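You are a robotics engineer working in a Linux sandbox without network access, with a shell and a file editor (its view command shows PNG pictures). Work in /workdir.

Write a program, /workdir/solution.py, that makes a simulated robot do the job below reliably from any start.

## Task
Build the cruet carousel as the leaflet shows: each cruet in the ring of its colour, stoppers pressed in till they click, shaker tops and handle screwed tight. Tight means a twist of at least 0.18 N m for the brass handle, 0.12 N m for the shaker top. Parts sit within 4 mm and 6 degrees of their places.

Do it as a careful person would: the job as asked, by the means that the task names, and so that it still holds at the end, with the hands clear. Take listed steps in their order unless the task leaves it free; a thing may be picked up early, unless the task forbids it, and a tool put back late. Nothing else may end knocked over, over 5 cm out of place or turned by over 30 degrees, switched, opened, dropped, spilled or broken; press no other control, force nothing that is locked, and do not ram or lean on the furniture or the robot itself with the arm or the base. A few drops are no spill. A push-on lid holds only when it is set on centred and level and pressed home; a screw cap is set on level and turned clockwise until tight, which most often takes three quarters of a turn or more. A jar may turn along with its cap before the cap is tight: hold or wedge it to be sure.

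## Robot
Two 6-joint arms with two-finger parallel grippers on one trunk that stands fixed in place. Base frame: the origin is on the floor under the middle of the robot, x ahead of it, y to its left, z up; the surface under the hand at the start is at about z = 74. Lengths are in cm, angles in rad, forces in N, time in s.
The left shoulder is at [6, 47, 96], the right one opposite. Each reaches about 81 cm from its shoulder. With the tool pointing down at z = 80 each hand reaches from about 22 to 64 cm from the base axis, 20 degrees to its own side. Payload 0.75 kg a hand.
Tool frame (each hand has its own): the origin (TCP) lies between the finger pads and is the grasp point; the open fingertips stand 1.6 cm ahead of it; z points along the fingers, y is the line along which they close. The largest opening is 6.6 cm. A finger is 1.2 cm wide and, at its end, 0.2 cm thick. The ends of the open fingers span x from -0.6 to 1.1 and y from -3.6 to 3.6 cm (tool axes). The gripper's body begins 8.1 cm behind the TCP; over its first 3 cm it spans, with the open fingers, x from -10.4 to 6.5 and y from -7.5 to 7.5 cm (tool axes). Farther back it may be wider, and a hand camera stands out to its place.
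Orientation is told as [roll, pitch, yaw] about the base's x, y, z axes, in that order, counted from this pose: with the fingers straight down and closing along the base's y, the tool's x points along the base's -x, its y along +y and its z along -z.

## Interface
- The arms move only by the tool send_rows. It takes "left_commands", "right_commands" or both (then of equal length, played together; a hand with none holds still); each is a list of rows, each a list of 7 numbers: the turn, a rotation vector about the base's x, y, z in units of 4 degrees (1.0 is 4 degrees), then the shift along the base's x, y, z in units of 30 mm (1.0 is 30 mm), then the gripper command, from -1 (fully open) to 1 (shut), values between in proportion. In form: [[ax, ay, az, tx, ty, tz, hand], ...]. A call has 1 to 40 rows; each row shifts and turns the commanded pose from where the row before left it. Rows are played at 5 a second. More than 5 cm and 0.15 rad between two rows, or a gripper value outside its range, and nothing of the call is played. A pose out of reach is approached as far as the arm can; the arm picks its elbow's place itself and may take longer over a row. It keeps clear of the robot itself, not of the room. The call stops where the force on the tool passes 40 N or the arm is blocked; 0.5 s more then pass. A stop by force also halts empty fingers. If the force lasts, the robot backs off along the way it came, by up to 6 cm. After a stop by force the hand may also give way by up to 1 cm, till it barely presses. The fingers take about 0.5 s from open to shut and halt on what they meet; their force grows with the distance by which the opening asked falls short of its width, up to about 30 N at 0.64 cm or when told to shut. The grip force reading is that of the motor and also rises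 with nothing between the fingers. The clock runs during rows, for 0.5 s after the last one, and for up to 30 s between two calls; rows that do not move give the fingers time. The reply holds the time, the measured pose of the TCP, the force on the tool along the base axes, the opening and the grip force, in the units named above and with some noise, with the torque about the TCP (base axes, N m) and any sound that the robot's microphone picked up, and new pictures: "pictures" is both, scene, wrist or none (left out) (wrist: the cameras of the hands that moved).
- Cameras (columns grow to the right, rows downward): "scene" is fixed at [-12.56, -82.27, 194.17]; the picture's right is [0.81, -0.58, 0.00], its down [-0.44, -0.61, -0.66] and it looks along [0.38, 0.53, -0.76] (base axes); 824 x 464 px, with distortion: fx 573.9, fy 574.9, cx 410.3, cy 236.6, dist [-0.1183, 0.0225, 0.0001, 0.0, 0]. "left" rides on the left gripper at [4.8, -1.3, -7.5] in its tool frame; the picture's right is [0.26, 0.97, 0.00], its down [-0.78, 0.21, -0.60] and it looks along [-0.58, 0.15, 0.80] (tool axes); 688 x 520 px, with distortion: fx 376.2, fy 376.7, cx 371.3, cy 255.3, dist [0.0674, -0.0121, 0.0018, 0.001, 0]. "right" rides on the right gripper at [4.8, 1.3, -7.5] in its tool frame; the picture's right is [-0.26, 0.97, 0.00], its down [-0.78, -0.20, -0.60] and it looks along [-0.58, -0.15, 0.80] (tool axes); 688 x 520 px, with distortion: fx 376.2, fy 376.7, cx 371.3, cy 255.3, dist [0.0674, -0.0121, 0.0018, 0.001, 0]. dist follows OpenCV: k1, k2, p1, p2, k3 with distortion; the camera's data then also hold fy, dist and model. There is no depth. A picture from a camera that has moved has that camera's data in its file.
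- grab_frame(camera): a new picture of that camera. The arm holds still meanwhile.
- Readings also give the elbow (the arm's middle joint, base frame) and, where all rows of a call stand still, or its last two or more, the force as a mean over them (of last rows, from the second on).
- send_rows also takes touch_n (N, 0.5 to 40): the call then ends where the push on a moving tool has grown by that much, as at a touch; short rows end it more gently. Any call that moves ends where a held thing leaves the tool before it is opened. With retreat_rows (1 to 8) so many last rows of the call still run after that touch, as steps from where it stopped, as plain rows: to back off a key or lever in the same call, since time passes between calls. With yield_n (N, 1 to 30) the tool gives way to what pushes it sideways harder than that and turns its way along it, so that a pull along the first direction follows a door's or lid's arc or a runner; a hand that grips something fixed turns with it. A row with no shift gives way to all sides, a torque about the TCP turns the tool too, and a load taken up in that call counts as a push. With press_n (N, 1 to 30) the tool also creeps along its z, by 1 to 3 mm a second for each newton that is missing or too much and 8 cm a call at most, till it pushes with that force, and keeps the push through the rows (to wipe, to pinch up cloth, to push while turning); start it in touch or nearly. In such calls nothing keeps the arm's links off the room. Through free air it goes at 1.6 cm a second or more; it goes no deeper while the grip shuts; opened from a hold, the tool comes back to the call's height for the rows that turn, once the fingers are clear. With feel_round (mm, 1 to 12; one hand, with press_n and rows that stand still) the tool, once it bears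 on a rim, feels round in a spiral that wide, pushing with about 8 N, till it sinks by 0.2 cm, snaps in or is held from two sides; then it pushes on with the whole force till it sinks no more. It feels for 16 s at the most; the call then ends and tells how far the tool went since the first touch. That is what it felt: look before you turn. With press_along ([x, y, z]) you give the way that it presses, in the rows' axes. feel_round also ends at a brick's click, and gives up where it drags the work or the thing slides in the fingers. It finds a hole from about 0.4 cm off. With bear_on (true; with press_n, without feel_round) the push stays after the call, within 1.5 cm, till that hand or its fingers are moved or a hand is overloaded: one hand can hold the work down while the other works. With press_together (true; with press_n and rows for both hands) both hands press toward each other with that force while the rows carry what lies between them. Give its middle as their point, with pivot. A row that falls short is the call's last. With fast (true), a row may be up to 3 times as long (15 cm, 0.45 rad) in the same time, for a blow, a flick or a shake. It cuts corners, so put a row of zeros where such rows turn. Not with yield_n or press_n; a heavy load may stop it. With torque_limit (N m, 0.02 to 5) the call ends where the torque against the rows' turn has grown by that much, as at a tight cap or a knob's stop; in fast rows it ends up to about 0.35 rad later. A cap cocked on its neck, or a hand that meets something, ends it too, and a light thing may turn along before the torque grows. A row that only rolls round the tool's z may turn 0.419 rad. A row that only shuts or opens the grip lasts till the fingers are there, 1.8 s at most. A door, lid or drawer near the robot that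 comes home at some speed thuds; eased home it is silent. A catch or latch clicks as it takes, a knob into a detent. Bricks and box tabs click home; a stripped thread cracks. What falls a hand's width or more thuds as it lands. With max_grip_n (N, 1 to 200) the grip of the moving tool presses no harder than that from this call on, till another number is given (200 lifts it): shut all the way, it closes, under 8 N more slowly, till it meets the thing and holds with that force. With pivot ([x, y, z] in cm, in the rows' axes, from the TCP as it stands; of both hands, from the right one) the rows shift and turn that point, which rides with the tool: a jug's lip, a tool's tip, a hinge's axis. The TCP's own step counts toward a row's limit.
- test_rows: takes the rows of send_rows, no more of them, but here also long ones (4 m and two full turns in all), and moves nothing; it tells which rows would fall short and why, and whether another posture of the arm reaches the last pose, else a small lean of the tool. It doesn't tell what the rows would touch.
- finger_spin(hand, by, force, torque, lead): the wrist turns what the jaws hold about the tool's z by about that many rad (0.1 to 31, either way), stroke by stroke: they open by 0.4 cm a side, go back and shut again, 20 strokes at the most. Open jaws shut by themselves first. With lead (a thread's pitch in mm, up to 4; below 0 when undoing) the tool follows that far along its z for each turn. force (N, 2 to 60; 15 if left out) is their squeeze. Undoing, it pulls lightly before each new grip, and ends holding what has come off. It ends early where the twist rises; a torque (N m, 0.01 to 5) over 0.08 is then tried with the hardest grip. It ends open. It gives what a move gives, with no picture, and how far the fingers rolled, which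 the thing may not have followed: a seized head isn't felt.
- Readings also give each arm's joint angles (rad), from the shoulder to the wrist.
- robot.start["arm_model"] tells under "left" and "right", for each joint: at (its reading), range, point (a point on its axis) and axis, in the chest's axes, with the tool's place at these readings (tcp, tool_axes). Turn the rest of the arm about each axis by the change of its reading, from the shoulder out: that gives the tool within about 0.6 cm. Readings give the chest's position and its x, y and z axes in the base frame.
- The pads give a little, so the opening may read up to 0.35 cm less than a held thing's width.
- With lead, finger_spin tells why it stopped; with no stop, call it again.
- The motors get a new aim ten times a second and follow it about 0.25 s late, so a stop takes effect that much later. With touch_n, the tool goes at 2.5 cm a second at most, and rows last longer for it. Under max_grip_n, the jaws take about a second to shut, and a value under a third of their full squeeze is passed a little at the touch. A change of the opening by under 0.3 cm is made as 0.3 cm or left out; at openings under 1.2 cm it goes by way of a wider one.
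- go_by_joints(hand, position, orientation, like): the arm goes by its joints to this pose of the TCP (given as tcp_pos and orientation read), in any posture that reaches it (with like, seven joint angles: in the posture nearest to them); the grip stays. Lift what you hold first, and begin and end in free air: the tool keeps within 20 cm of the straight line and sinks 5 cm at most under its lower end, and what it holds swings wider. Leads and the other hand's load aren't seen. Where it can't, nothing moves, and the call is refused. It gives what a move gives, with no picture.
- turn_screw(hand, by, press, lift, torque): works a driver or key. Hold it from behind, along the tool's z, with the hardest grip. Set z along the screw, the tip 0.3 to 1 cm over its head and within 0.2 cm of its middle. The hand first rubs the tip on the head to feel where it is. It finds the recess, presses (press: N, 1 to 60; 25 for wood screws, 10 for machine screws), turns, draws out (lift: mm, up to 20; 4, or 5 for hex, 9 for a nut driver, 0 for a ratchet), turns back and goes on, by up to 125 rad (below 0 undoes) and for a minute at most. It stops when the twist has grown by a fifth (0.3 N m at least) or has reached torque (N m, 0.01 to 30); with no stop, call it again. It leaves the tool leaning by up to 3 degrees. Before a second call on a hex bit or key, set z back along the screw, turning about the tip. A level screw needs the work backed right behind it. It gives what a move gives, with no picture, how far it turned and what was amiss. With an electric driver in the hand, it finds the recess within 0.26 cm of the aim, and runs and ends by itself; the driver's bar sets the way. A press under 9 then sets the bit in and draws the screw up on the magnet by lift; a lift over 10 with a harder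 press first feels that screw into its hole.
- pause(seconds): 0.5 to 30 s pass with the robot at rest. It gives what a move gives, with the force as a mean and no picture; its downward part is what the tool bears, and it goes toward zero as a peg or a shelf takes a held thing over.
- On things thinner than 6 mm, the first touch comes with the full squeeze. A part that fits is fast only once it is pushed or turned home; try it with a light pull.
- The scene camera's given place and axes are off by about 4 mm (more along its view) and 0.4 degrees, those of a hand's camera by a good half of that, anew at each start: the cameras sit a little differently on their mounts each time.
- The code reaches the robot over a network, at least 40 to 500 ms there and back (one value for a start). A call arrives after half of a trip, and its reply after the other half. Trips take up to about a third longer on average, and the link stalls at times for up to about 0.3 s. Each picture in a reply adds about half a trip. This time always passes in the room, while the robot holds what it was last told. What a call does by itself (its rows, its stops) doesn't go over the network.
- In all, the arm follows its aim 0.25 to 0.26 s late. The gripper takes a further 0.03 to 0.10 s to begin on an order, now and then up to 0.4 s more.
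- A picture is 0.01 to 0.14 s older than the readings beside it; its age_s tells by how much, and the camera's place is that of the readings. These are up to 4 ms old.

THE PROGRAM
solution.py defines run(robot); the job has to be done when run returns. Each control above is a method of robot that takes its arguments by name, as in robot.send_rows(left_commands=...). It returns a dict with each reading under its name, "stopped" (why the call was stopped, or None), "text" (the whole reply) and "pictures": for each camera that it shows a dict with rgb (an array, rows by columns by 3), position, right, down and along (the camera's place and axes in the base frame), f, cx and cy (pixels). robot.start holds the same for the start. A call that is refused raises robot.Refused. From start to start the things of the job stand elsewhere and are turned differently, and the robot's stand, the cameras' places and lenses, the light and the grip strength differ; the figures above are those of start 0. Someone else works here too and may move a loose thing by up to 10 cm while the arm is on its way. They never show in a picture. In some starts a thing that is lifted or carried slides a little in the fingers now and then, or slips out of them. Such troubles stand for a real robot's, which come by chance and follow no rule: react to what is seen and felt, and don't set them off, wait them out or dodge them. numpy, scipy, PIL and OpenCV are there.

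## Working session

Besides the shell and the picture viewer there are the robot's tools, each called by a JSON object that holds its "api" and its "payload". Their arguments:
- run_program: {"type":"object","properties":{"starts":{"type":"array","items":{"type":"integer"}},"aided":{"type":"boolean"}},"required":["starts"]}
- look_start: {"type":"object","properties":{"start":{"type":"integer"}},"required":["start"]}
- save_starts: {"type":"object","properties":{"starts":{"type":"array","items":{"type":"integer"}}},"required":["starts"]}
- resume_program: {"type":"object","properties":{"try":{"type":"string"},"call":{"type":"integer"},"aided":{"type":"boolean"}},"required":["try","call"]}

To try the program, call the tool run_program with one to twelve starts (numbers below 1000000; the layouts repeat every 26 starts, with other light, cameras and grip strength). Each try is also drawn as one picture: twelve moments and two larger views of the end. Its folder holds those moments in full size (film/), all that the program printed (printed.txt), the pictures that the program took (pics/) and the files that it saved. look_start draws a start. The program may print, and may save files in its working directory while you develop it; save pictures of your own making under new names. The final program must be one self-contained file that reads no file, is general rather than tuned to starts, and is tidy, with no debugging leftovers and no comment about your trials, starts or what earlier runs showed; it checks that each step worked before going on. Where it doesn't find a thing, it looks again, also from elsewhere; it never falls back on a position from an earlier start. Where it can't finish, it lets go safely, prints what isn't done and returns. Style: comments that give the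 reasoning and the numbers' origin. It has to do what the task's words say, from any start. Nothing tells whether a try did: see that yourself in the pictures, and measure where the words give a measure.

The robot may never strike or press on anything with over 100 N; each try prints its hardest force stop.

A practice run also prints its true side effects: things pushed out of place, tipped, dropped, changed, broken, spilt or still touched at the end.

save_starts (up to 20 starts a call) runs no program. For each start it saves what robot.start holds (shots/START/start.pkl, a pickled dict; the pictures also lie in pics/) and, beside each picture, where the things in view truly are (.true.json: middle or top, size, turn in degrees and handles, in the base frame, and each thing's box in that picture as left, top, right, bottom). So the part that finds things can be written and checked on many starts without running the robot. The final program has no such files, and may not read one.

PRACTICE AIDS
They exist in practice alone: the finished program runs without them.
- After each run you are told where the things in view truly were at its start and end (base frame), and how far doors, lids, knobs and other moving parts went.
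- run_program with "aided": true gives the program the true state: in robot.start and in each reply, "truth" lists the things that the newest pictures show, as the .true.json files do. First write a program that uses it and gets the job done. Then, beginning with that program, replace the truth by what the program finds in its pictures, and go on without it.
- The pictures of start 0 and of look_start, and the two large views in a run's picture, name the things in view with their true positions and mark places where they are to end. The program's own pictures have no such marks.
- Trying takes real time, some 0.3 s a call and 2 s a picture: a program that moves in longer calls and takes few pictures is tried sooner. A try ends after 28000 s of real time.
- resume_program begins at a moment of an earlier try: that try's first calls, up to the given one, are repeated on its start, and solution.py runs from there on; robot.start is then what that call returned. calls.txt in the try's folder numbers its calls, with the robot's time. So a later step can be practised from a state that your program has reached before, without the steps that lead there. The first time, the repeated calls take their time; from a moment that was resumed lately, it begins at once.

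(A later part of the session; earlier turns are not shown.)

```bash
cd /workdir; cat src/g_arm.py; cat dev/ed.py dev/build.sh dev/dev.sh
```

```text
FULL_OPENING = 6.6
WRIST_REACH = 59.2  # shoulder to wrist; the arm is straight at 60.6, and steers badly just before
ELBOW_AT_REACH = 0.62  # the elbow's angle there


class Trouble(Exception):
    """A step did not go as planned."""


class Slipped(Trouble):
    """A part has left the hand."""


def row(twist, grip):
    """A row of send_rows: turns count in 4 degrees, shifts in 3 cm."""
    return [float(x) for x in np.r_[np.degrees(twist[3:]) / 4, twist[:3] / 3, grip]]


class Link:
    """The line to the robot; keeps the newest readings and notes when a click is heard."""

    def __init__(self, robot):
        self.robot = robot
        self.reply = dict(robot.start)
        self.clicked = False

    def call(self, name, **arguments):
        try:
            answer = getattr(self.robot, name)(**arguments)
        except self.robot.Refused as refusal:
            raise Trouble("the robot refused: %s" % refusal) from refusal
        self.reply.update(answer)
        sounds = " ".join(line for line in answer["text"].splitlines() if line.startswith("heard"))
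        self.clicked |= "snap" in sounds or "click" in sounds
        return answer

    def send(self, rows_by_arm, **options):
        """Plays rows, 40 at a call, for one hand or both; returns why they were stopped, or None."""
        length = max(len(rows) for rows in rows_by_arm.values())
        for first in range(0, length, 40):
            commands = {arm.side + "_commands": (rows + arm.still(length - len(rows)))[first:first + 40]
                        for arm, rows in rows_by_arm.items()}
            answer = self.call("send_rows", **commands, **options)
            if answer["stopped"] or "out of reach" in answer["text"]:
                for arm in rows_by_arm:  # after that the command is the measured pose
                    arm.slack, arm.strain = np.zeros(6), np.zeros(6)
                break
        return self.reply["stopped"]


class Arm:
    """Moves one hand to true poses, in spite of reading errors and joint friction."""

    # A joint follows its command only once that leads by PLAY, and then pushes by STIFF (N m per rad)
    # for each further lead. Both are from comparing commands with readings.
    PLAY = np.radians([0.2, 0.65, 0.25, 0.2, 0.25, 0.3])
    STIFF = np.array([43.0, 265.0, 227.0, 10.4, 37.0, 10.4])
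    RUN = np.radians([0.7, 1.6, 0.8, 1.0, 1.0, 1.5])  # a run well beyond the play

    def __init__(self, link, side):
        self.link, self.side = link, side
        self.sign = 1.0 if side == "left" else -1.0
        self.chain = Chain(link.reply, side)
        self.eye = np.array([4.8, -1.3 * self.sign, -7.5])  # its camera, in tool axes
        self.slack = np.zeros(6)  # how far each joint's command is thought to lead it
        self.strain = np.zeros(6)  # and how much farther, since something is in the hand's way
        self.aim = None
        self.grip = -1.0
        self.held, self.hold, self.width = None, None, 0.0  # the part in the hand, its pose in tool axes, its width

    def reading(self, name):
        return self.link.reply[self.side + "_" + name]

    @property
    def opening(self):
        return float(self.reading("grip_width"))

    @property
    def bend(self):
        """1 while the wrist is bent down, as for all work from above; -1 while it is bent up."""
        return math.copysign(1.0, self.reading("joint angles")[Chain.JOINTS[4]])

    def read_pose(self):
        R = Rotation.from_euler("xyz", self.reading("orientation")).as_matrix()
        return Pose(self.reading("tcp_pos"), R @ TOOL_DOWN)

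    def joints(self):
        """Read joint angles, sharpened by the tool's pose, which is told more finely."""
        q = np.array(self.reading("joint angles"))[Chain.JOINTS]
        miss = self.chain.frames(q)[0].twist_to(self.read_pose())
        J = self.chain.jacobian(q) * np.array([1, 1, 1, 20, 20, 20])[:, None]
        return q + np.linalg.solve(J.T @ J + 0.5 * np.eye(6), J.T @ (miss * [1, 1, 1, 20, 20, 20]))

    def pose(self):
        return self.chain.correction(self.joints()) @ self.read_pose()

    def held_pose(self):
        return self.pose() @ self.hold

    def skin(self, q):
        """Points on the open hand and the forearm at these joint angles."""
        _, axes, points = self.chain.frames(q)
        along = unit(points[4] - points[2])
        forearm = Pose(points[2], np.c_[axes[2], np.cross(along, axes[2]), along])
        hand = self.chain.true_pose(q).apply(np.r_[BODY_POINTS, finger_points(FULL_OPENING)])
        return np.r_[hand, forearm.apply(FOREARM.points)]

    def bearing(self, point):
        """The heading from the shoulder to a point."""
        return math.atan2(point[1] - self.chain.shoulder[1], point[0] - self.chain.shoulder[0])

    def distance(self, points):
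        """The level distance from the shoulder."""
        return np.linalg.norm(points[..., :2] - self.chain.shoulder[:2], axis=-1)

    def reach_left(self, pose):
        """How much nearer than its limit the wrist is for this pose (cm)."""
        wrist = pose.p - pose.R[:, 2] * np.linalg.norm(self.chain.tool.p - self.chain.points[4])
        return WRIST_REACH - np.linalg.norm(wrist - self.chain.shoulder - self.chain.errors[12:15])

    def within_reach(self, pose):
        """The pose, leant outward as far as is needed, which keeps the fingertips in place; after that, drawn in."""
        while self.reach_left(pose) < 0 and self.distance(pose.p) > 20.0:
            out = heading(self.bearing(pose.p))
            if pose.R[:, 2] @ out < 0.5:
                pose = pose.moved(np.r_[0, 0, 0, 0.015 * np.cross(out, UP)])
            else:
                pose = pose.shifted(-0.3 * out)
        return pose

    def joints_for(self, pose, bend=None):
        """The joint readings at which the hand truly has this pose, its wrist bent as now or as given; else None."""
        bend = bend or self.bend
        q = self.chain.solve(self.chain.base().inverse() @ pose, bend) if self.reach_left(pose) > -0.9 else None
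        if q is None:
            return None
        q = q - self.chain.errors[:6]
        inside = (q > self.chain.limits[:, 0] + 0.04) & (q < self.chain.limits[:, 1] - 0.04)
        return q if inside.all() and bend * q[4] > 0.12 else None

    def turns_through(self, poses):
        """Whether the hand can go through these poses without a joint meeting its limit."""
        path = [self.joints_for(pose) for pose in poses[::4] + poses[-1:]]
        return all(q is not None for q in path) and np.abs(np.diff(path, axis=0)).max() < 1.5

    def must_reach(self, pose, bend=None):
        q = self.joints_for(pose, bend)
        if q is None:
            raise Trouble("the %s hand can't reach %s" % (self.side, np.round(pose.p, 1)))
        return q

    def way(self, start, goal, pace):
        """Joint angles a row apart from start to goal, with gentle ends and at most pace cm a row.

        The wrist's joints turn evenly, so they never pass a limit. The fingertips go straight but
        for a bend round the shoulder, so the way is in reach if both its ends are. Where the elbow
        would come near to straight, and might flip over, the wrist makes up for it.
        """
        a, b = self.chain.true_pose(start).p, self.chain.true_pose(goal).p
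        centre, swing = self.chain.shoulder * [1, 1, 0], wrap(self.bearing(b) - self.bearing(a))
        rows = max(np.linalg.norm(b - a) / pace, np.linalg.norm(goal - start) / 0.13)
        ramp = min(2, int(rows / 2))
        steps = np.r_[np.arange(1, ramp + 1) / (ramp + 1), np.ones(max(1, math.ceil(rows - ramp)))]
        steps = np.r_[steps, steps[:ramp][::-1]]
        path, straightest = [], min(start[2], goal[2], ELBOW_AT_REACH) - 0.01
        for share in np.cumsum(steps) / steps.sum():
            unswung = (1 - share) * (a - centre) + share * turn(-UP * swing) @ (b - centre)
            point = centre + turn(UP * swing * share) @ unswung
            q = start + (goal - start) * share
            for _ in range(3):
                free = [0, 1, 2] if q[2] > straightest else [0, 1, 4]
                J = self.chain.jacobian(q)[:3, free]
                q[free] += np.linalg.solve(J.T @ J + 10.0 * np.eye(3), J.T @ (point - self.chain.true_pose(q).p))
                q[2] = max(q[2], straightest)
            path.append(q)
        return path

    def path_through(self, goals, pace):
        """The way through several joint postures; it halts a row at each, as the arm would cut the corner."""
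        path = [self.joints()]
        for goal in goals:
            path += self.way(path[-1], goal, pace) + [goal]
        return path[1:-1]

    def still(self, count):
        return [row(np.zeros(6), self.grip)] * count

    def rows_for(self, path):
        """Rows that take the joints along path, each joint's command leading it by its play."""
        q = self.joints()
        command = self.chain.frames(q + self.slack + self.strain)[0]
        rows, self.strain, self.aim = [], np.zeros(6), path[-1]
        for aim in path:
            # A joint that has hardly anything to do is left in its friction.
            urge = np.clip(np.abs(aim - q) / np.radians(0.12) - 0.25, 0, 1)
            self.slack = self.slack + urge * (np.sign(aim - q) * self.PLAY - self.slack)
            q, target = aim, self.chain.frames(aim + self.slack)[0]
            twist = command.twist_to(target)
            pieces = math.ceil(max(np.linalg.norm(twist[:3]) / 4.9, np.linalg.norm(twist[3:]) / 0.147, 1e-9))
            rows += [row(twist / pieces, self.grip)] * pieces
            command = target
        return rows

    def play(self, rows, **options):
        """Sends rows and makes sure that what the hand held is still in it."""
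        stopped = self.link.send({self: rows}, **options)
        if self.held and stopped:
            self.link.send({self: self.still(2)})  # gives empty fingers the time to shut
        if self.held and self.has_lost():
            raise Slipped("the %s slipped out of the hand" % self.held.kind)
        return stopped

    def has_lost(self):
        return self.opening < self.width - 0.7

    def move(self, *goals, pace=4.0):
        """A move through free air."""
        stopped = self.play(self.rows_for(self.path_through([self.must_reach(goal) for goal in goals], pace)))
        if stopped or np.linalg.norm(self.pose().p - goals[-1].p) > 3.0:  # friction accounts for half of that
            raise Trouble(stopped or "the %s hand fell short of its goal" % self.side)

    def bend_over(self, goal):
        """Goes to a pose with the wrist bent the other way: by joints, as rows can't steer through its dead point."""
        bend = -self.bend
        q = self.must_reach(goal, bend)
        pose = self.chain.frames(q)[0]
        angles = Rotation.from_matrix(pose.R @ TOOL_DOWN).as_euler("xyz")
        answer = self.link.call("go_by_joints", hand=self.side, position=pose.p.tolist(), orientation=angles.tolist(),
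                                like=np.insert(q, 2, 0.0).tolist())
        self.slack, self.strain = np.zeros(6), np.zeros(6)
        if answer["stopped"] or self.bend != bend:
            raise Trouble(answer["stopped"] or "the %s wrist did not bend over" % self.side)

    def approach(self, goal, pace):
        """Comes to goal from 1.5 cm above, on a last run in which every joint slides one way.

        Joints that have no part in coming down still go by more than their play, so that they all
        stop the same distance behind their commands each time.
        """
        q = self.must_reach(goal)
        down = np.linalg.lstsq(self.chain.jacobian(q), np.r_[-1.5 * UP, 0, 0, 0], rcond=1e-4)[0]
        run = np.where(np.abs(down) > 0.0015, np.sign(down), 1.0) * np.maximum(np.abs(down), self.RUN)
        path = self.path_through([q - run], pace)
        stopped = self.play(self.rows_for(path + [q - run * share for share in (1.0, 0.65, 0.3, 0.0)]))
        if stopped:
            raise Trouble(stopped)

    def line_up(self, goal, tolerance):
        """Approaches goal again and again, till friction leaves the held part or the fingertips close enough to it."""
        point = self.hold.p if self.held else UP * TIP_Z
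        for count in range(2, 9):
            self.approach(goal, pace=1.5)
            if np.linalg.norm((self.pose().apply(point) - goal.apply(point))[:2]) < tolerance:
                break
            # Chance and a steady error both play in: aim off by a shrinking share of each miss.
            self.strain = (1 - 1 / count) * (self.aim - self.joints())

    def push(self, goal, pace=0.5, **options):
        """Moves to a goal that something may keep the hand from."""
        stopped = self.play(self.rows_for(self.way(self.joints(), self.must_reach(goal), pace)), **options)
        if not stopped:
            self.strain = self.aim - self.joints()
        return stopped

    def lower(self, goal, pace, **options):
        """Like push, but from free air: there only friction has kept the hand off its aim, so that is made up for."""
        self.strain = np.zeros(6)
        return self.push(goal, pace, **options)

    def bear(self, poses, force, **options):
        """Goes through poses, a row each, while pushing on what is there with force (N, base axes).

        Simply aiming deeper would make the soft arm skid outward by half as much. Instead each
        joint's command leads by its own share of the load, so the push is straight.
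        """
        path = [q + self.chain.jacobian(q)[:3].T @ force / 100 / self.STIFF for q in map(self.must_reach, poses)]
        before = self.joints() + self.strain
        ramp = [before + (path[0] - before) * share for share in (0.33, 0.67)]
        stopped = self.play(self.rows_for(ramp + path) + self.still(2), **options)
        if not stopped:
            self.strain = self.aim - self.joints()
        return stopped

    def relax(self):
        """Takes the command back to where the hand is, so that it does not jump on letting go."""
        q = self.joints()
        twist = self.chain.frames(q + self.slack + self.strain)[0].twist_to(self.chain.frames(q)[0])
        twist[3:5] = 0.0  # a miss in tilt is mostly the command's own drift, which this would double
        self.slack, self.strain = np.zeros(6), np.zeros(6)
        self.link.send({self: [row(twist / 3, self.grip)] * 3})

    def ask_opening(self, width):
        """Sets the opening that the next rows ask for."""
        self.grip = float(np.clip(1 - 2 * width / FULL_OPENING, -1, 1))

    def set_opening(self, width):
        self.ask_opening(width)
        self.link.send({self: self.still(1)})

    def shut(self, force):
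        self.grip = 1.0
        self.link.send({self: self.still(1)}, max_grip_n=force)
        self.width = self.opening

    def facing(self, target, distance, yaw, lean):
        """The pose at which the camera sees target from that distance, between the fingertips."""
        R = attitude(yaw, lean)
        return Pose(target - R @ (self.eye + distance * unit(np.array([0.0, 0.0, 2.5]) - self.eye)), R)

    def holding_at(self, point, R, axis=UP):
        """The pose nearest to the axes R at which the held part is at point, along axis."""
        own = R @ self.hold.R[:, 2]
        tip = np.cross(own, axis)
        R = turn(unit(tip) * math.atan2(np.linalg.norm(tip), own @ axis)) @ R
        return Pose(point - R @ self.hold.p, R)

    def look(self):
        picture = self.link.call("grab_frame", camera=self.side)["pictures"][self.side]
        return View(picture, self.chain, self.joints(), self.read_pose(), self.opening)
def sub(f,a,b,cnt=1):
    f='/workdir/src/'+f+('' if f.endswith('.py') else '.py') if '/' not in f else f
    s=open(f).read(); assert s.count(a)>=1,(f,a); assert cnt!=1 or s.count(a)==1,(f,a,s.count(a)); open(f,'w').write(s.replace(a,b))
def cut(f,a,b,new):
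    f='/workdir/src/'+f+('' if f.endswith('.py') else '.py') if '/' not in f else f
    s=open(f).read(); assert s.count(a)==1,(f,a,s.count(a)); i=s.index(a); j=s.index(b,i) if b else len(s); open(f,'w').write(s[:i]+new+s[j:])
#!/bin/bash
cd /workdir; cat src/[a-y]_*.py > dev/lib.py; cat dev/lib.py ${1:-src/z_run.py} > solution.py
#!/bin/bash
# dev.sh "{'minutes':60, 'stop':'mount a lid', START:'mode'}": builds solution.py with the development wrapper
cd /workdir; cat src/[a-z]_*.py > dev/lib.py; cat dev/lib.py dev/wrap.py > solution.py; echo "${1:-dict()}" > dev/cfg; python -m py_compile solution.py
```

```bash
cd /workdir; cat dev/mock.py; cat src/e_parts.py
```

```text
# the whole job on a kinematic stand-in without pictures: finds crashes and planning dead ends
from v import *
import lib,traceback
class Mock:
    class Refused(Exception): pass
    def __init__(s,J):
        s.J=J; s.r=J.bench.link.reply; s.cmd={a.side:a.read_pose() for a in J.bench.arms}; s.width=2; s.calls=0; s.pics=0; s.rows=0; s.tw=0
    def send_rows(s,**k):
        s.calls+=1; text=''
        for a in s.J.bench.arms:
            rows=k.get(a.side+'_commands')
            if not rows: continue
            assert 1<=len(rows)<=40; s.rows+=len(rows)
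            for w in np.array(rows):
                assert np.linalg.norm(w[3:6]*3)<5 and np.linalg.norm(np.radians(w[:3]*4))<.15 and abs(w[6])<=1,w
                s.cmd[a.side]=s.cmd[a.side].moved(np.r_[w[3:6]*3,np.radians(w[:3]*4)])
            P=a.chain.frames(a.aim)[0] if a.aim is not None and getattr(a,'bearing_at',None) is None else a.bearing_at or s.cmd[a.side]
            q=a.chain.solve(P,a.bend); s.r[a.side+'_tcp_pos']=list(P.p); s.r[a.side+'_orientation']=list(Rotation.from_matrix(P.R@TOOL_DOWN.T).as_euler('xyz'))
            s.r[a.side+'_joint angles']=list(np.insert(q,2,0)); g=rows[-1][6]
            s.r[a.side+'_grip_width']=s.width if g==1 else (1-g)*3.3
            s.r[a.side+'_ft_torque']=[0,0,s.tw]
        return dict(stopped=None,text=s.text)
    def go_by_joints(s,hand,position,orientation,like):
        a=[a for a in s.J.bench.arms if a.side==hand][0]; s.calls+=1; a.aim=np.array(like)[Chain.JOINTS]
        s.r[hand+'_tcp_pos'],s.r[hand+'_orientation'],s.r[hand+'_joint angles']=position,orientation,like; s.cmd[hand]=a.read_pose()
        assert np.linalg.norm(a.chain.frames(a.aim)[0].twist_to(a.read_pose()))<1e-3
        return dict(stopped=None,text='')
    text=''
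    def grab_frame(s,camera):
        s.pics+=1
        return dict(stopped=None,text='',pictures={camera:dict(rgb=np.zeros((8,8,3),np.uint8),position=[0,0,100],right=[1,0,0],down=[0,1,0],along=[0,0,1],f=376,cx=4,cy=4)})
lib.fit=lambda loose,*a,**k:{t:.6 for g,_ in loose for t in g}
lib.scan=lambda *a,**k:None; lib.find_spin=lambda *a,**k:None; lib.best_twist=lambda t,tw,*a:(np.zeros(6),.5); lib.showing_through=lambda *a:0
Carousel.count_rings=lambda *a:None; Scout.looks_right=lambda *a:True
def rr(s,v): s.rings=list(np.random.default_rng(1).permutation(CRUETS)); s.rings=[str(x) for x in s.rings]
Carousel.read_rings=rr; Scout.find=lambda s,k:None
co,be,pr=Hands.close_on,Arm.bear,Turner.press
def close_on(s,arm,kind,goal,force): M.width=GRIPS[kind][0]-.15; return co(s,arm,kind,goal,force)
def bear(s,poses,force,**k):
    s.bearing_at=s.chain.frames(s.must_reach(poses[-1]))[0]
    loose=[(t,x) for t,x in M.J.carousel.seats.items() if x.loose]
    if loose:
        t,x=loose[0]; end={'handle':36.4 if x.jams<int(os.environ.get('JAMS',1)) else 38.6,'top':9.4}.get(t.kind,99); M.tw=.06+(.25 if x.turned>end-.5 else 0)+(.2 if x.turned>end else 0)
        M.text='heard: snap' if t.kind=='stopper' and -force[2]>14 else ''
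    r=be(s,poses,force,**k); M.text=''; s.bearing_at=None; return r
Hands.close_on,Arm.bear=close_on,bear
def note(cls,name,f):
    o=getattr(cls,name)
    def g(s,*a,**k):
        r=o(s,*a,**k); OUT.append(f(r,*a)); return r
    setattr(cls,name,g)
lean=lambda R: math.acos(np.clip(-R[2,2],-1,1))
note(Hands,'mount',lambda r,t,s,p:'%s%s%.2f%s'%(t.kind[:3],p.arm.side[0].upper(),lean(p.grip.R),'' if p.opening>=open_for(t.kind) else '<%.1f m%.1f>'%((p.opening-GRIPS[t.kind][0])/2,p.merit)))
note(Hands,'set_up',lambda r,t:'(setup %s)'%t.kind)
note(Turner,'spin_stroke',lambda r,a,*b:'(spin %.1f/%.1f)'%(r.angle,a))
note(Turner,'screw_stroke',lambda r,a:'[%s%.1f/%.1f]'%(r.arm and r.arm.side[0].upper(),-r.angle,lean(r.start.R) if r.arm else 9))
note(Turner,'hold_shaker',lambda r,t:(a:=M.J.bench.holder) and '{%s %s yaw%.0f in%.2f}'%(a.side[0].upper(),t.pose.p[:2].round(),math.degrees(math.atan2(a.pose().R[1,2],a.pose().R[0,2])),a.pose().R[:,2]@unit((M.J.carousel.foot.pose.p-t.pose.p)*[1,1,0])))
note(Turner,'press',lambda r,a:'press'); note(Turner,'drag',lambda r,a:'drag%s'%a[:2])
note(Bench,'watch',lambda r,*a:'' if M.J.bench.observer else 'NOWATCH')
def rewall(J):
    b=J.bench; F=b.fixtures; old=(F[:,2]==.5)&(F[:,3]==75.25)
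    if old.any():
        b.fixtures=F[~old]
        for t in b.trays: b.add_fixtures(t.border(0.4,0.25)[0],0.35,75.25)
if __name__=='__main__':
  for name in sys.argv[1:]:
    R=Run(name.replace('.','_start')); J=R.job(1); J.bench.holder=None; rewall(J); M=J.bench.link.robot=Mock(J); OUT=[]; t0=time.process_time()
    lib.print=lambda *a:OUT.append('\n   !%s'%a)
    for a in J.bench.arms: a.bearing_at=None
    lib.Job=lambda r:J
    try:
        run(None)
        if os.environ.get('LEAN'):
            for t in list(J.carousel.seats):
                if t.kind in CRUETS: J.carousel.seats[t].loose=True; run(None)
    except Exception: OUT.append(traceback.format_exc())
    lib.Job=Job
    print(name,'cpu %.0f calls %d rows %d pics %d'%(time.process_time()-t0,M.calls,M.rows,M.pics),' '.join(filter(None,OUT)),flush=True)


TABLE = 74.0  # from the robot's description
TRAY = 74.5  # the trays' floors are 5 mm thick
POCKET_CIRCLE, RING_CIRCLE = 4.6, 6.8


def _one(*args, **kwargs):
    return [(Shape(*args, **kwargs), np.zeros(3))]


def _around(shape, radius, count):
    return [(shape, radius * heading(2 * math.pi * k / count)) for k in range(count)]


# The kit's parts (cm), measured by fitting these sections to close views from several sides.
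_SHAKER = _one([(0, 0), (1.82, 0), (2.0, 0.25), (2.0, 4.23), (1.4, 4.66), (1.4, 6.0), (1.03, 6.0), (1.03, 4.6),
                (0, 4.6)], rims=[1, 3, 4, 5, 6])
_BOTTLE = _one([(0, 0), (1.8, 0), (2.0, 0.27), (1.98, 4.88), (1.08, 6.27), (1.08, 7.62), (0.65, 7.62), (0.65, 6.2),
                (0, 6.2)], rims=[1, 4, 5, 6])
KINDS = {
    "foot": _one([(0, 0), (8.5, 0), (8.5, 1.0), (8.02, 1.55), (5.32, 1.55), (3.89, 1.55), (0.6, 1.55), (0.6, 6.7),
                  (0.5, 6.88), (0.4, 6.88), (0.4, 9.0), (0.28, 9.15), (0, 9.15)], rims=[1, 2, 3, 4, 5, 6, 8, 11]),
    "cage": _one([(0.65, 0), (6.1, 0), (6.1, 1.0), (1.4, 1.0), (1.4, 1.87), (0.65, 1.87)])
    + _around(Shape([(1.06, 0), (1.2, 0), (1.2, 1.0), (1.06, 1.0)], rims=[3], limbs=False, solid=False),
              POCKET_CIRCLE, 6),
    "ball": [(Sphere(1.0), np.zeros(3))],
    "platter": _one([(0.65, 0), (9.8, 0), (9.8, 0.87), (9.65, 1.0), (1.69, 1.0), (1.69, 3.22), (0.68, 3.22)],
                    rims=[1, 2, 4, 5, 6])
    + _around(Shape([(0, 1.0), (2.42, 1.0), (2.42, 1.8), (2.32, 1.8), (2.13, 1.58), (2.13, 1.03), (0, 1.03)],
                    rims=[1, 2, 4, 5]), RING_CIRCLE, 5),
    "collar": _one([(0.45, 0), (1.4, 0), (1.4, 0.8), (0.52, 0.8)]),
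    "handle": _one([(0.45, 0), (1.26, 0), (1.26, 1.59), (0.55, 2.09), (0.55, 4.3), (1.27, 4.61), (1.27, 5.81),
                    (0.78, 6.33), (0, 6.33), (0, 1.6), (0.45, 1.6)], rims=range(8)),
    "pepper": _SHAKER,
    "salt": _SHAKER,
    "chilli": _one([(0, 0), (1.85, 0), (2.0, 0.22), (2.0, 4.8), (1.64, 4.8), (1.64, 0.8), (0, 0.8)], rims=[1, 3, 4]),
    "vinegar": _BOTTLE,
    "soy": _BOTTLE,
    "lid": _one([(0, 0), (1.5, 0), (1.5, 0.68), (2.0, 0.68), (2.0, 0.98), (0.69, 1.42), (0.69, 2.58), (0.5, 2.8),
                 (0, 2.8)]),
    "stopper": _one([(0, 0), (0.5, 0), (0.63, 0.15), (0.63, 0.9), (1.1, 0.9), (1.1, 2.2), (0.8, 2.58), (0, 2.58)],
                    rims=[1, 4, 6]),
    "top": _one([(1.43, 0), (1.66, 0), (1.66, 1.56), (0, 1.56), (0, 1.38), (1.43, 1.38)]),
}

COUNTS = {**dict.fromkeys(KINDS, 1), "ball": 6, "stopper": 2, "top": 2}
CRUETS = ("soy", "vinegar", "chilli", "salt", "pepper")

# Colours as shares of white. A cruet's is the mean of its own and that of its ring, which is lit from above.
COLOURS = {"soy": (0.15, 0.15, 0.14), "vinegar": (0.5, 0.16, 0.13), "chilli": (0.24, 0.41, 0.3),
           "salt": (0.68, 0.68, 0.66), "pepper": (0.17, 0.25, 0.4), "lid": (0.3, 0.5, 0.36),
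           "handle": (0.4, 0.27, 0.06), "collar": (0.55, 0.42, 0.11), "stopper": (0.72, 0.7, 0.66),
           "top": (0.55, 0.55, 0.53), "ball": (0.42, 0.38, 0.32)}


def colour_gap(colours, kind):
    """How unlike a kind the median of some colours is: by hue, and less by brightness, which shade changes."""
    r, g, b = np.log((np.median(colours, axis=0) + 0.03) / (np.array(COLOURS[kind]) + 0.03))
    return math.hypot(r - g, b - g, 0.5 * g)
```

```bash
cd /workdir; sed -n 1,175p src/f_find.py; grep -n "class Sphere" -A45 src/d_shape.py
```

```text
def calibrate(views, chains, tracks, things=(), rounds=12):
    """Finds both arms' reading errors from the feature tracks and, once found, the parts' edges.

    The features tie the views together; the parts, which stand at known heights, fix the rest.
    Returns the share of the features that fit.
    """
    prior, each = np.tile(Chain.SPREAD, len(chains)) ** -2.0, len(Chain.SPREAD)
    for view in views:
        view.update()
    for k in range(rounds):
        H, g, follow, share = feature_equations(views, chains, tracks, 1.5 if things else max(1.5, 40 * 0.6 ** k))
        H, g = H + np.diag(prior), g + prior * np.concatenate([chain.errors for chain in chains])
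        solutions = []
        for thing in things:
            rows = [np.zeros((0, len(g) + 4))]
            for view in views:
                J, offset, weight, points = edge_equations(thing, view, things, max(2.0, 6.0 - 1.5 * k))
                by_error = np.zeros((len(J), len(g)))
                first = each * chains.index(view.chain)
                by_camera = -np.c_[J[:, :3], np.cross(points - view.pose.p, J[:, :3])]
                by_error[:, first:first + each] = by_camera @ view.by_errors()
                # Neighbouring edge points err alike: a part counts for some 40 of them in a view.
                weight = weight * 40.0 / (40.0 + weight.sum()) / 0.5 ** 2
                rows.append(np.c_[J[:, [0, 1, 5]], by_error, -offset] * np.sqrt(weight)[:, None])
            A = np.concatenate(rows)
            N = A.T @ A
            solved = np.linalg.solve(N[:3, :3] + np.diag([1.0, 1.0, 100.0]), N[:3, 3:])
            N = N[3:, 3:] - N[3:, :3] @ solved
            H, g = H + N[:-1, :-1], g + N[:-1, -1]
            solutions.append(solved)
        step = -np.linalg.solve(H, g)
        follow(step)
        for thing, solved in zip(things, solutions):
            x, y, spin = -solved @ np.r_[step, 1.0]
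            thing.pose = thing.pose.moved(np.array([x, y, 0, 0, 0, spin]))
        for i, chain in enumerate(chains):
            chain.errors += step[each * i:each * i + each]
        for view in views:
            view.update()
    return share


class Chart:
    """A patch of the table as the views show it from above, level by level."""

    def __init__(self, views, low, high, cell=0.1):
        self.views, self.cell = views, cell
        self.xs, self.ys = (np.arange(a, b, cell) for a, b in zip(low, high))
        self.fields = {}

    def points(self, z, stride=1):
        x, y = np.meshgrid(self.xs[::stride], self.ys[::stride], indexing="ij")
        return np.stack([x, y, np.full(x.shape, z)], axis=-1)

    def from_above(self, view, z):
        """A view redrawn on the level z: (slices of the chart, colours, weights); None if it shows none of it."""
        coarse = self.points(z, 8)
        pixels = view.project(coarse).astype(np.float32)
        rise = view.pose.p - coarse
        far = np.linalg.norm(rise, axis=-1)
        # Far and slanting parts of a view are too coarse to count.
        steep, near = np.clip(2.5 * (rise[..., 2] / far - 0.35), 0, 1), np.clip((50 - far) / 20, 0, 1)
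        weight = view.clear_at(pixels) * steep * near
        i, j = np.nonzero(weight)
        if len(i) < 4 or i.min() == i.max() or j.min() == j.max():
            return None
        part = np.s_[i.min():i.max() + 1, j.min():j.max() + 1]
        size = (8 * (j.max() - j.min()), 8 * (i.max() - i.min()))
        pixels, weight = (cv2.warpAffine(a[part].astype(np.float32), np.diag([8.0, 8.0, 1.0])[:2], size)
                          for a in (pixels, weight))
        colours = cv2.remap(view.smooth, pixels, None, cv2.INTER_LINEAR).astype(np.float32)
        return np.s_[8 * i.min():8 * i.max(), 8 * j.min():8 * j.max()], colours, weight * view.clear_at(pixels)

    def field(self, z):
        """The mean direction of edges on a level: cosine and sine of twice their normal's angle, by their strength.

        Edges that truly lie on the level agree between the views; all others average out.
        """
        z = round(z, 1)
        if z not in self.fields:
            total = np.zeros((3, len(self.xs), len(self.ys)), np.float32)
            for view in self.views:
                drawn = self.from_above(view, z)
                if drawn:
                    part, colours, weight = drawn
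                    root = np.sqrt(colours + 15.0)  # as in edge_strength
                    gx, gy = (cv2.Sobel(root, cv2.CV_32F, *order) for order in ((0, 1), (1, 0)))
                    xx, yy, xy = (np.einsum("ijk,ijk->ij", a, b) for a, b in ((gx, gx), (gy, gy), (gx, gy)))
                    total[:, part[0], part[1]] += weight * np.array([xx - yy, 2 * xy, xx + yy + 1.5]) / (xx + yy + 1.5)
            self.fields[z] = (total[:2] / (total[2] + 0.15)).astype(np.float16)
        return self.fields[z]

    def match(self, points, tangents):
        """How well edges through these points, with x and y counted from each place of the chart, show (up to 1)."""
        n = int(np.abs(points[:, :2]).max() / self.cell) + 3
        cells = np.round(points[:, :2] / self.cell).astype(int) + n
        twice = 2 * np.arctan2(tangents[:, 0], -tangents[:, 1])
        score = np.zeros((len(self.xs), len(self.ys)), np.float32)
        for z in np.unique(points[:, 2].round(1)):
            own = points[:, 2].round(1) == z
            for field, part in zip(self.field(z), (np.cos, np.sin)):
                kernel = np.zeros((2 * n + 1, 2 * n + 1), np.float32)
                np.add.at(kernel, tuple(cells[own].T), part(twice[own]) / len(points))
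                score += cv2.filter2D(field.astype(np.float32), -1, cv2.GaussianBlur(kernel, (0, 0), 0.7),
                                      borderType=cv2.BORDER_CONSTANT)
        return score

    def glints(self, z):
        """How far small white spots on a level stand out from their surroundings, as a share of white."""
        total = np.zeros((2, len(self.xs), len(self.ys)), np.float32)
        disc = cv2.getStructuringElement(cv2.MORPH_ELLIPSE, (int(1.1 / self.cell),) * 2)
        for view in self.views:
            drawn = self.from_above(view, z)
            if drawn:
                part, colours, weight = drawn
                pale = (colours / view.chain.white).min(axis=2).astype(np.float32)
                spots = cv2.morphologyEx(pale, cv2.MORPH_TOPHAT, disc)
                total[:, part[0], part[1]] += weight * np.array([spots, np.ones_like(spots)])
        return total[0] / (total[1] + 0.15)

    def peaks(self, score, count):
        """The cells of the highest scores that lie at least 1.2 cm apart."""
        cells, score, n = [], score.copy(), int(1.2 / self.cell)
        for _ in range(count):
            i, j = np.unravel_index(score.argmax(), score.shape)
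            cells.append((i, j))
            score[max(i - n, 0):i + n + 1, max(j - n, 0):j + n + 1] = -1
        return cells


# The circles (radius, height) by which each kind is first spotted from above.
MARKS = {
    "foot": [(5.32, 1.55), (3.89, 1.55), (8.5, 1.0)],
    "cage": [(6.1, 1.0), (0.65, 1.87)],
    "platter": [(9.8, 0.95), (1.69, 3.22)],
    "collar": [(1.4, 0.8), (0.5, 0.8)],
    "handle": [(0.78, 6.33), (1.27, 5.81)],
    "pepper": [(1.4, 6.0), (1.03, 6.0)],
    "salt": [(1.4, 6.0), (1.03, 6.0)],
    "chilli": [(2.0, 4.8), (1.64, 4.8)],
    "vinegar": [(1.08, 7.62), (0.65, 7.62)],
    "soy": [(1.08, 7.62), (0.65, 7.62)],
    "lid": [(2.0, 0.98)],
    "stopper": [(0.8, 2.58), (1.1, 2.0)],
    "top": [(1.66, 1.56)],
}


def rests(kind):
    """The poses in which a part can rest on level ground at height zero, the upright one first."""
    shape = KINDS[kind][0][0]
    poses = [Pose(np.zeros(3))]
    if kind not in ("foot", "cage", "platter", "ball"):
        section = np.r_[shape.section, shape.section * [-1, 1]]
        corners = section[ConvexHull(section).vertices]
        centre = np.array([0.0, shape.surface()[0][:, 2].mean()])
        for a, b in zip(corners, np.roll(corners, -1, axis=0)):
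            nr, nz = unit((b - a)[::-1] * [1.0, -1.0])
            length = np.linalg.norm(b - a)
            if nr > 0.1 and length > 1.0 and 0.15 < (centre - a) @ (b - a) / length ** 2 < 0.85:
                poses.append(Pose(UP * (a @ [nr, nz]), turn([0.0, math.atan2(nr, -nz), 0.0])))
        if kind not in ("collar", "lid"):  # the collar is the same either way up; the lid can't stand on its knob
            poses.append(Pose(UP * shape.height, turn([0.0, math.pi, 0.0])))
    return poses


def resting(kind, rest, place, yaw):
    """The pose of a part that rests as in rest, turned by yaw, with its middle over a place on the ground."""
    return Pose(place, turn(UP * yaw)) @ rest.shifted(-Thing(kind, rest).middle() * [1, 1, 0])


def matches(chart, thing):
    """For each yaw that matters, how well a thing at its height would show at each place of the chart."""
77:class Sphere(Shape):
78-    """A ball resting on its origin; only its silhouette shows."""
79-
80-    def __init__(self, radius):
81-        angles = np.linspace(0, math.pi, 9)
82-        super().__init__(radius * np.c_[np.sin(angles).round(6), 1 - np.cos(angles)], rims=[])
83-
84-    def edges(self, eye, spacing):
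85-        centre = UP * self.radius
86-        towards, sine = unit(eye - centre), self.radius / np.linalg.norm(eye - centre)
87-        a = unit(np.cross(towards, [0.8, 0.6, 0.0]))
88-        b = np.cross(towards, a)
89-        phi = np.linspace(0, 2 * math.pi, int(np.clip(2 * math.pi * self.radius / spacing, 16, 80)), endpoint=False)
90-        c, s = np.cos(phi)[:, None], np.sin(phi)[:, None]
91-        return centre + self.radius * (sine * towards + math.sqrt(1 - sine ** 2) * (c * a + s * b)), c * b - s * a
92-
93-
94-class Thing:
95-    """A part: its pose (origin in the middle of its underside) and its pieces, each a shape with an offset."""
96-
97-    def __init__(self, kind, pose, rims_only=False):
98-        self.kind, self.pose = kind, pose
99-        self.pieces = KINDS[kind][:1] if rims_only else KINDS[kind]
100-        self.radius = self.pieces[0][0].radius
101-        self.height = self.pieces[0][0].height
102-        self.size = math.hypot(self.radius, self.height / 2) + 0.1  # of a sphere that holds it
103-
104-    def middle(self):
105-        return self.pose.apply(UP * self.height / 2)
106-
107-    def skin(self):
108-        """Points all over it, in its own axes."""
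109-        shape = self.pieces[0][0]
110-        out = np.array([heading(a) for a in np.arange(20) * math.pi / 10])
111-        rims = [out * r + UP * z for r, z in shape.section]
112-        return np.concatenate([shape.surface(int(40 + 6 * self.radius ** 2))[0]] + rims)
113-
114-    def upright(self):
115-        return self.pose.tilt() < 0.35
116-
117-    def inverted(self):
118-        return self.pose.tilt() > math.pi - 0.35
119-
120-    def away(self, point):
121-        """The level distance of its middle from a point, or from many."""
122-        return np.linalg.norm(np.asarray(point)[..., :2] - self.middle()[:2], axis=-1)
```

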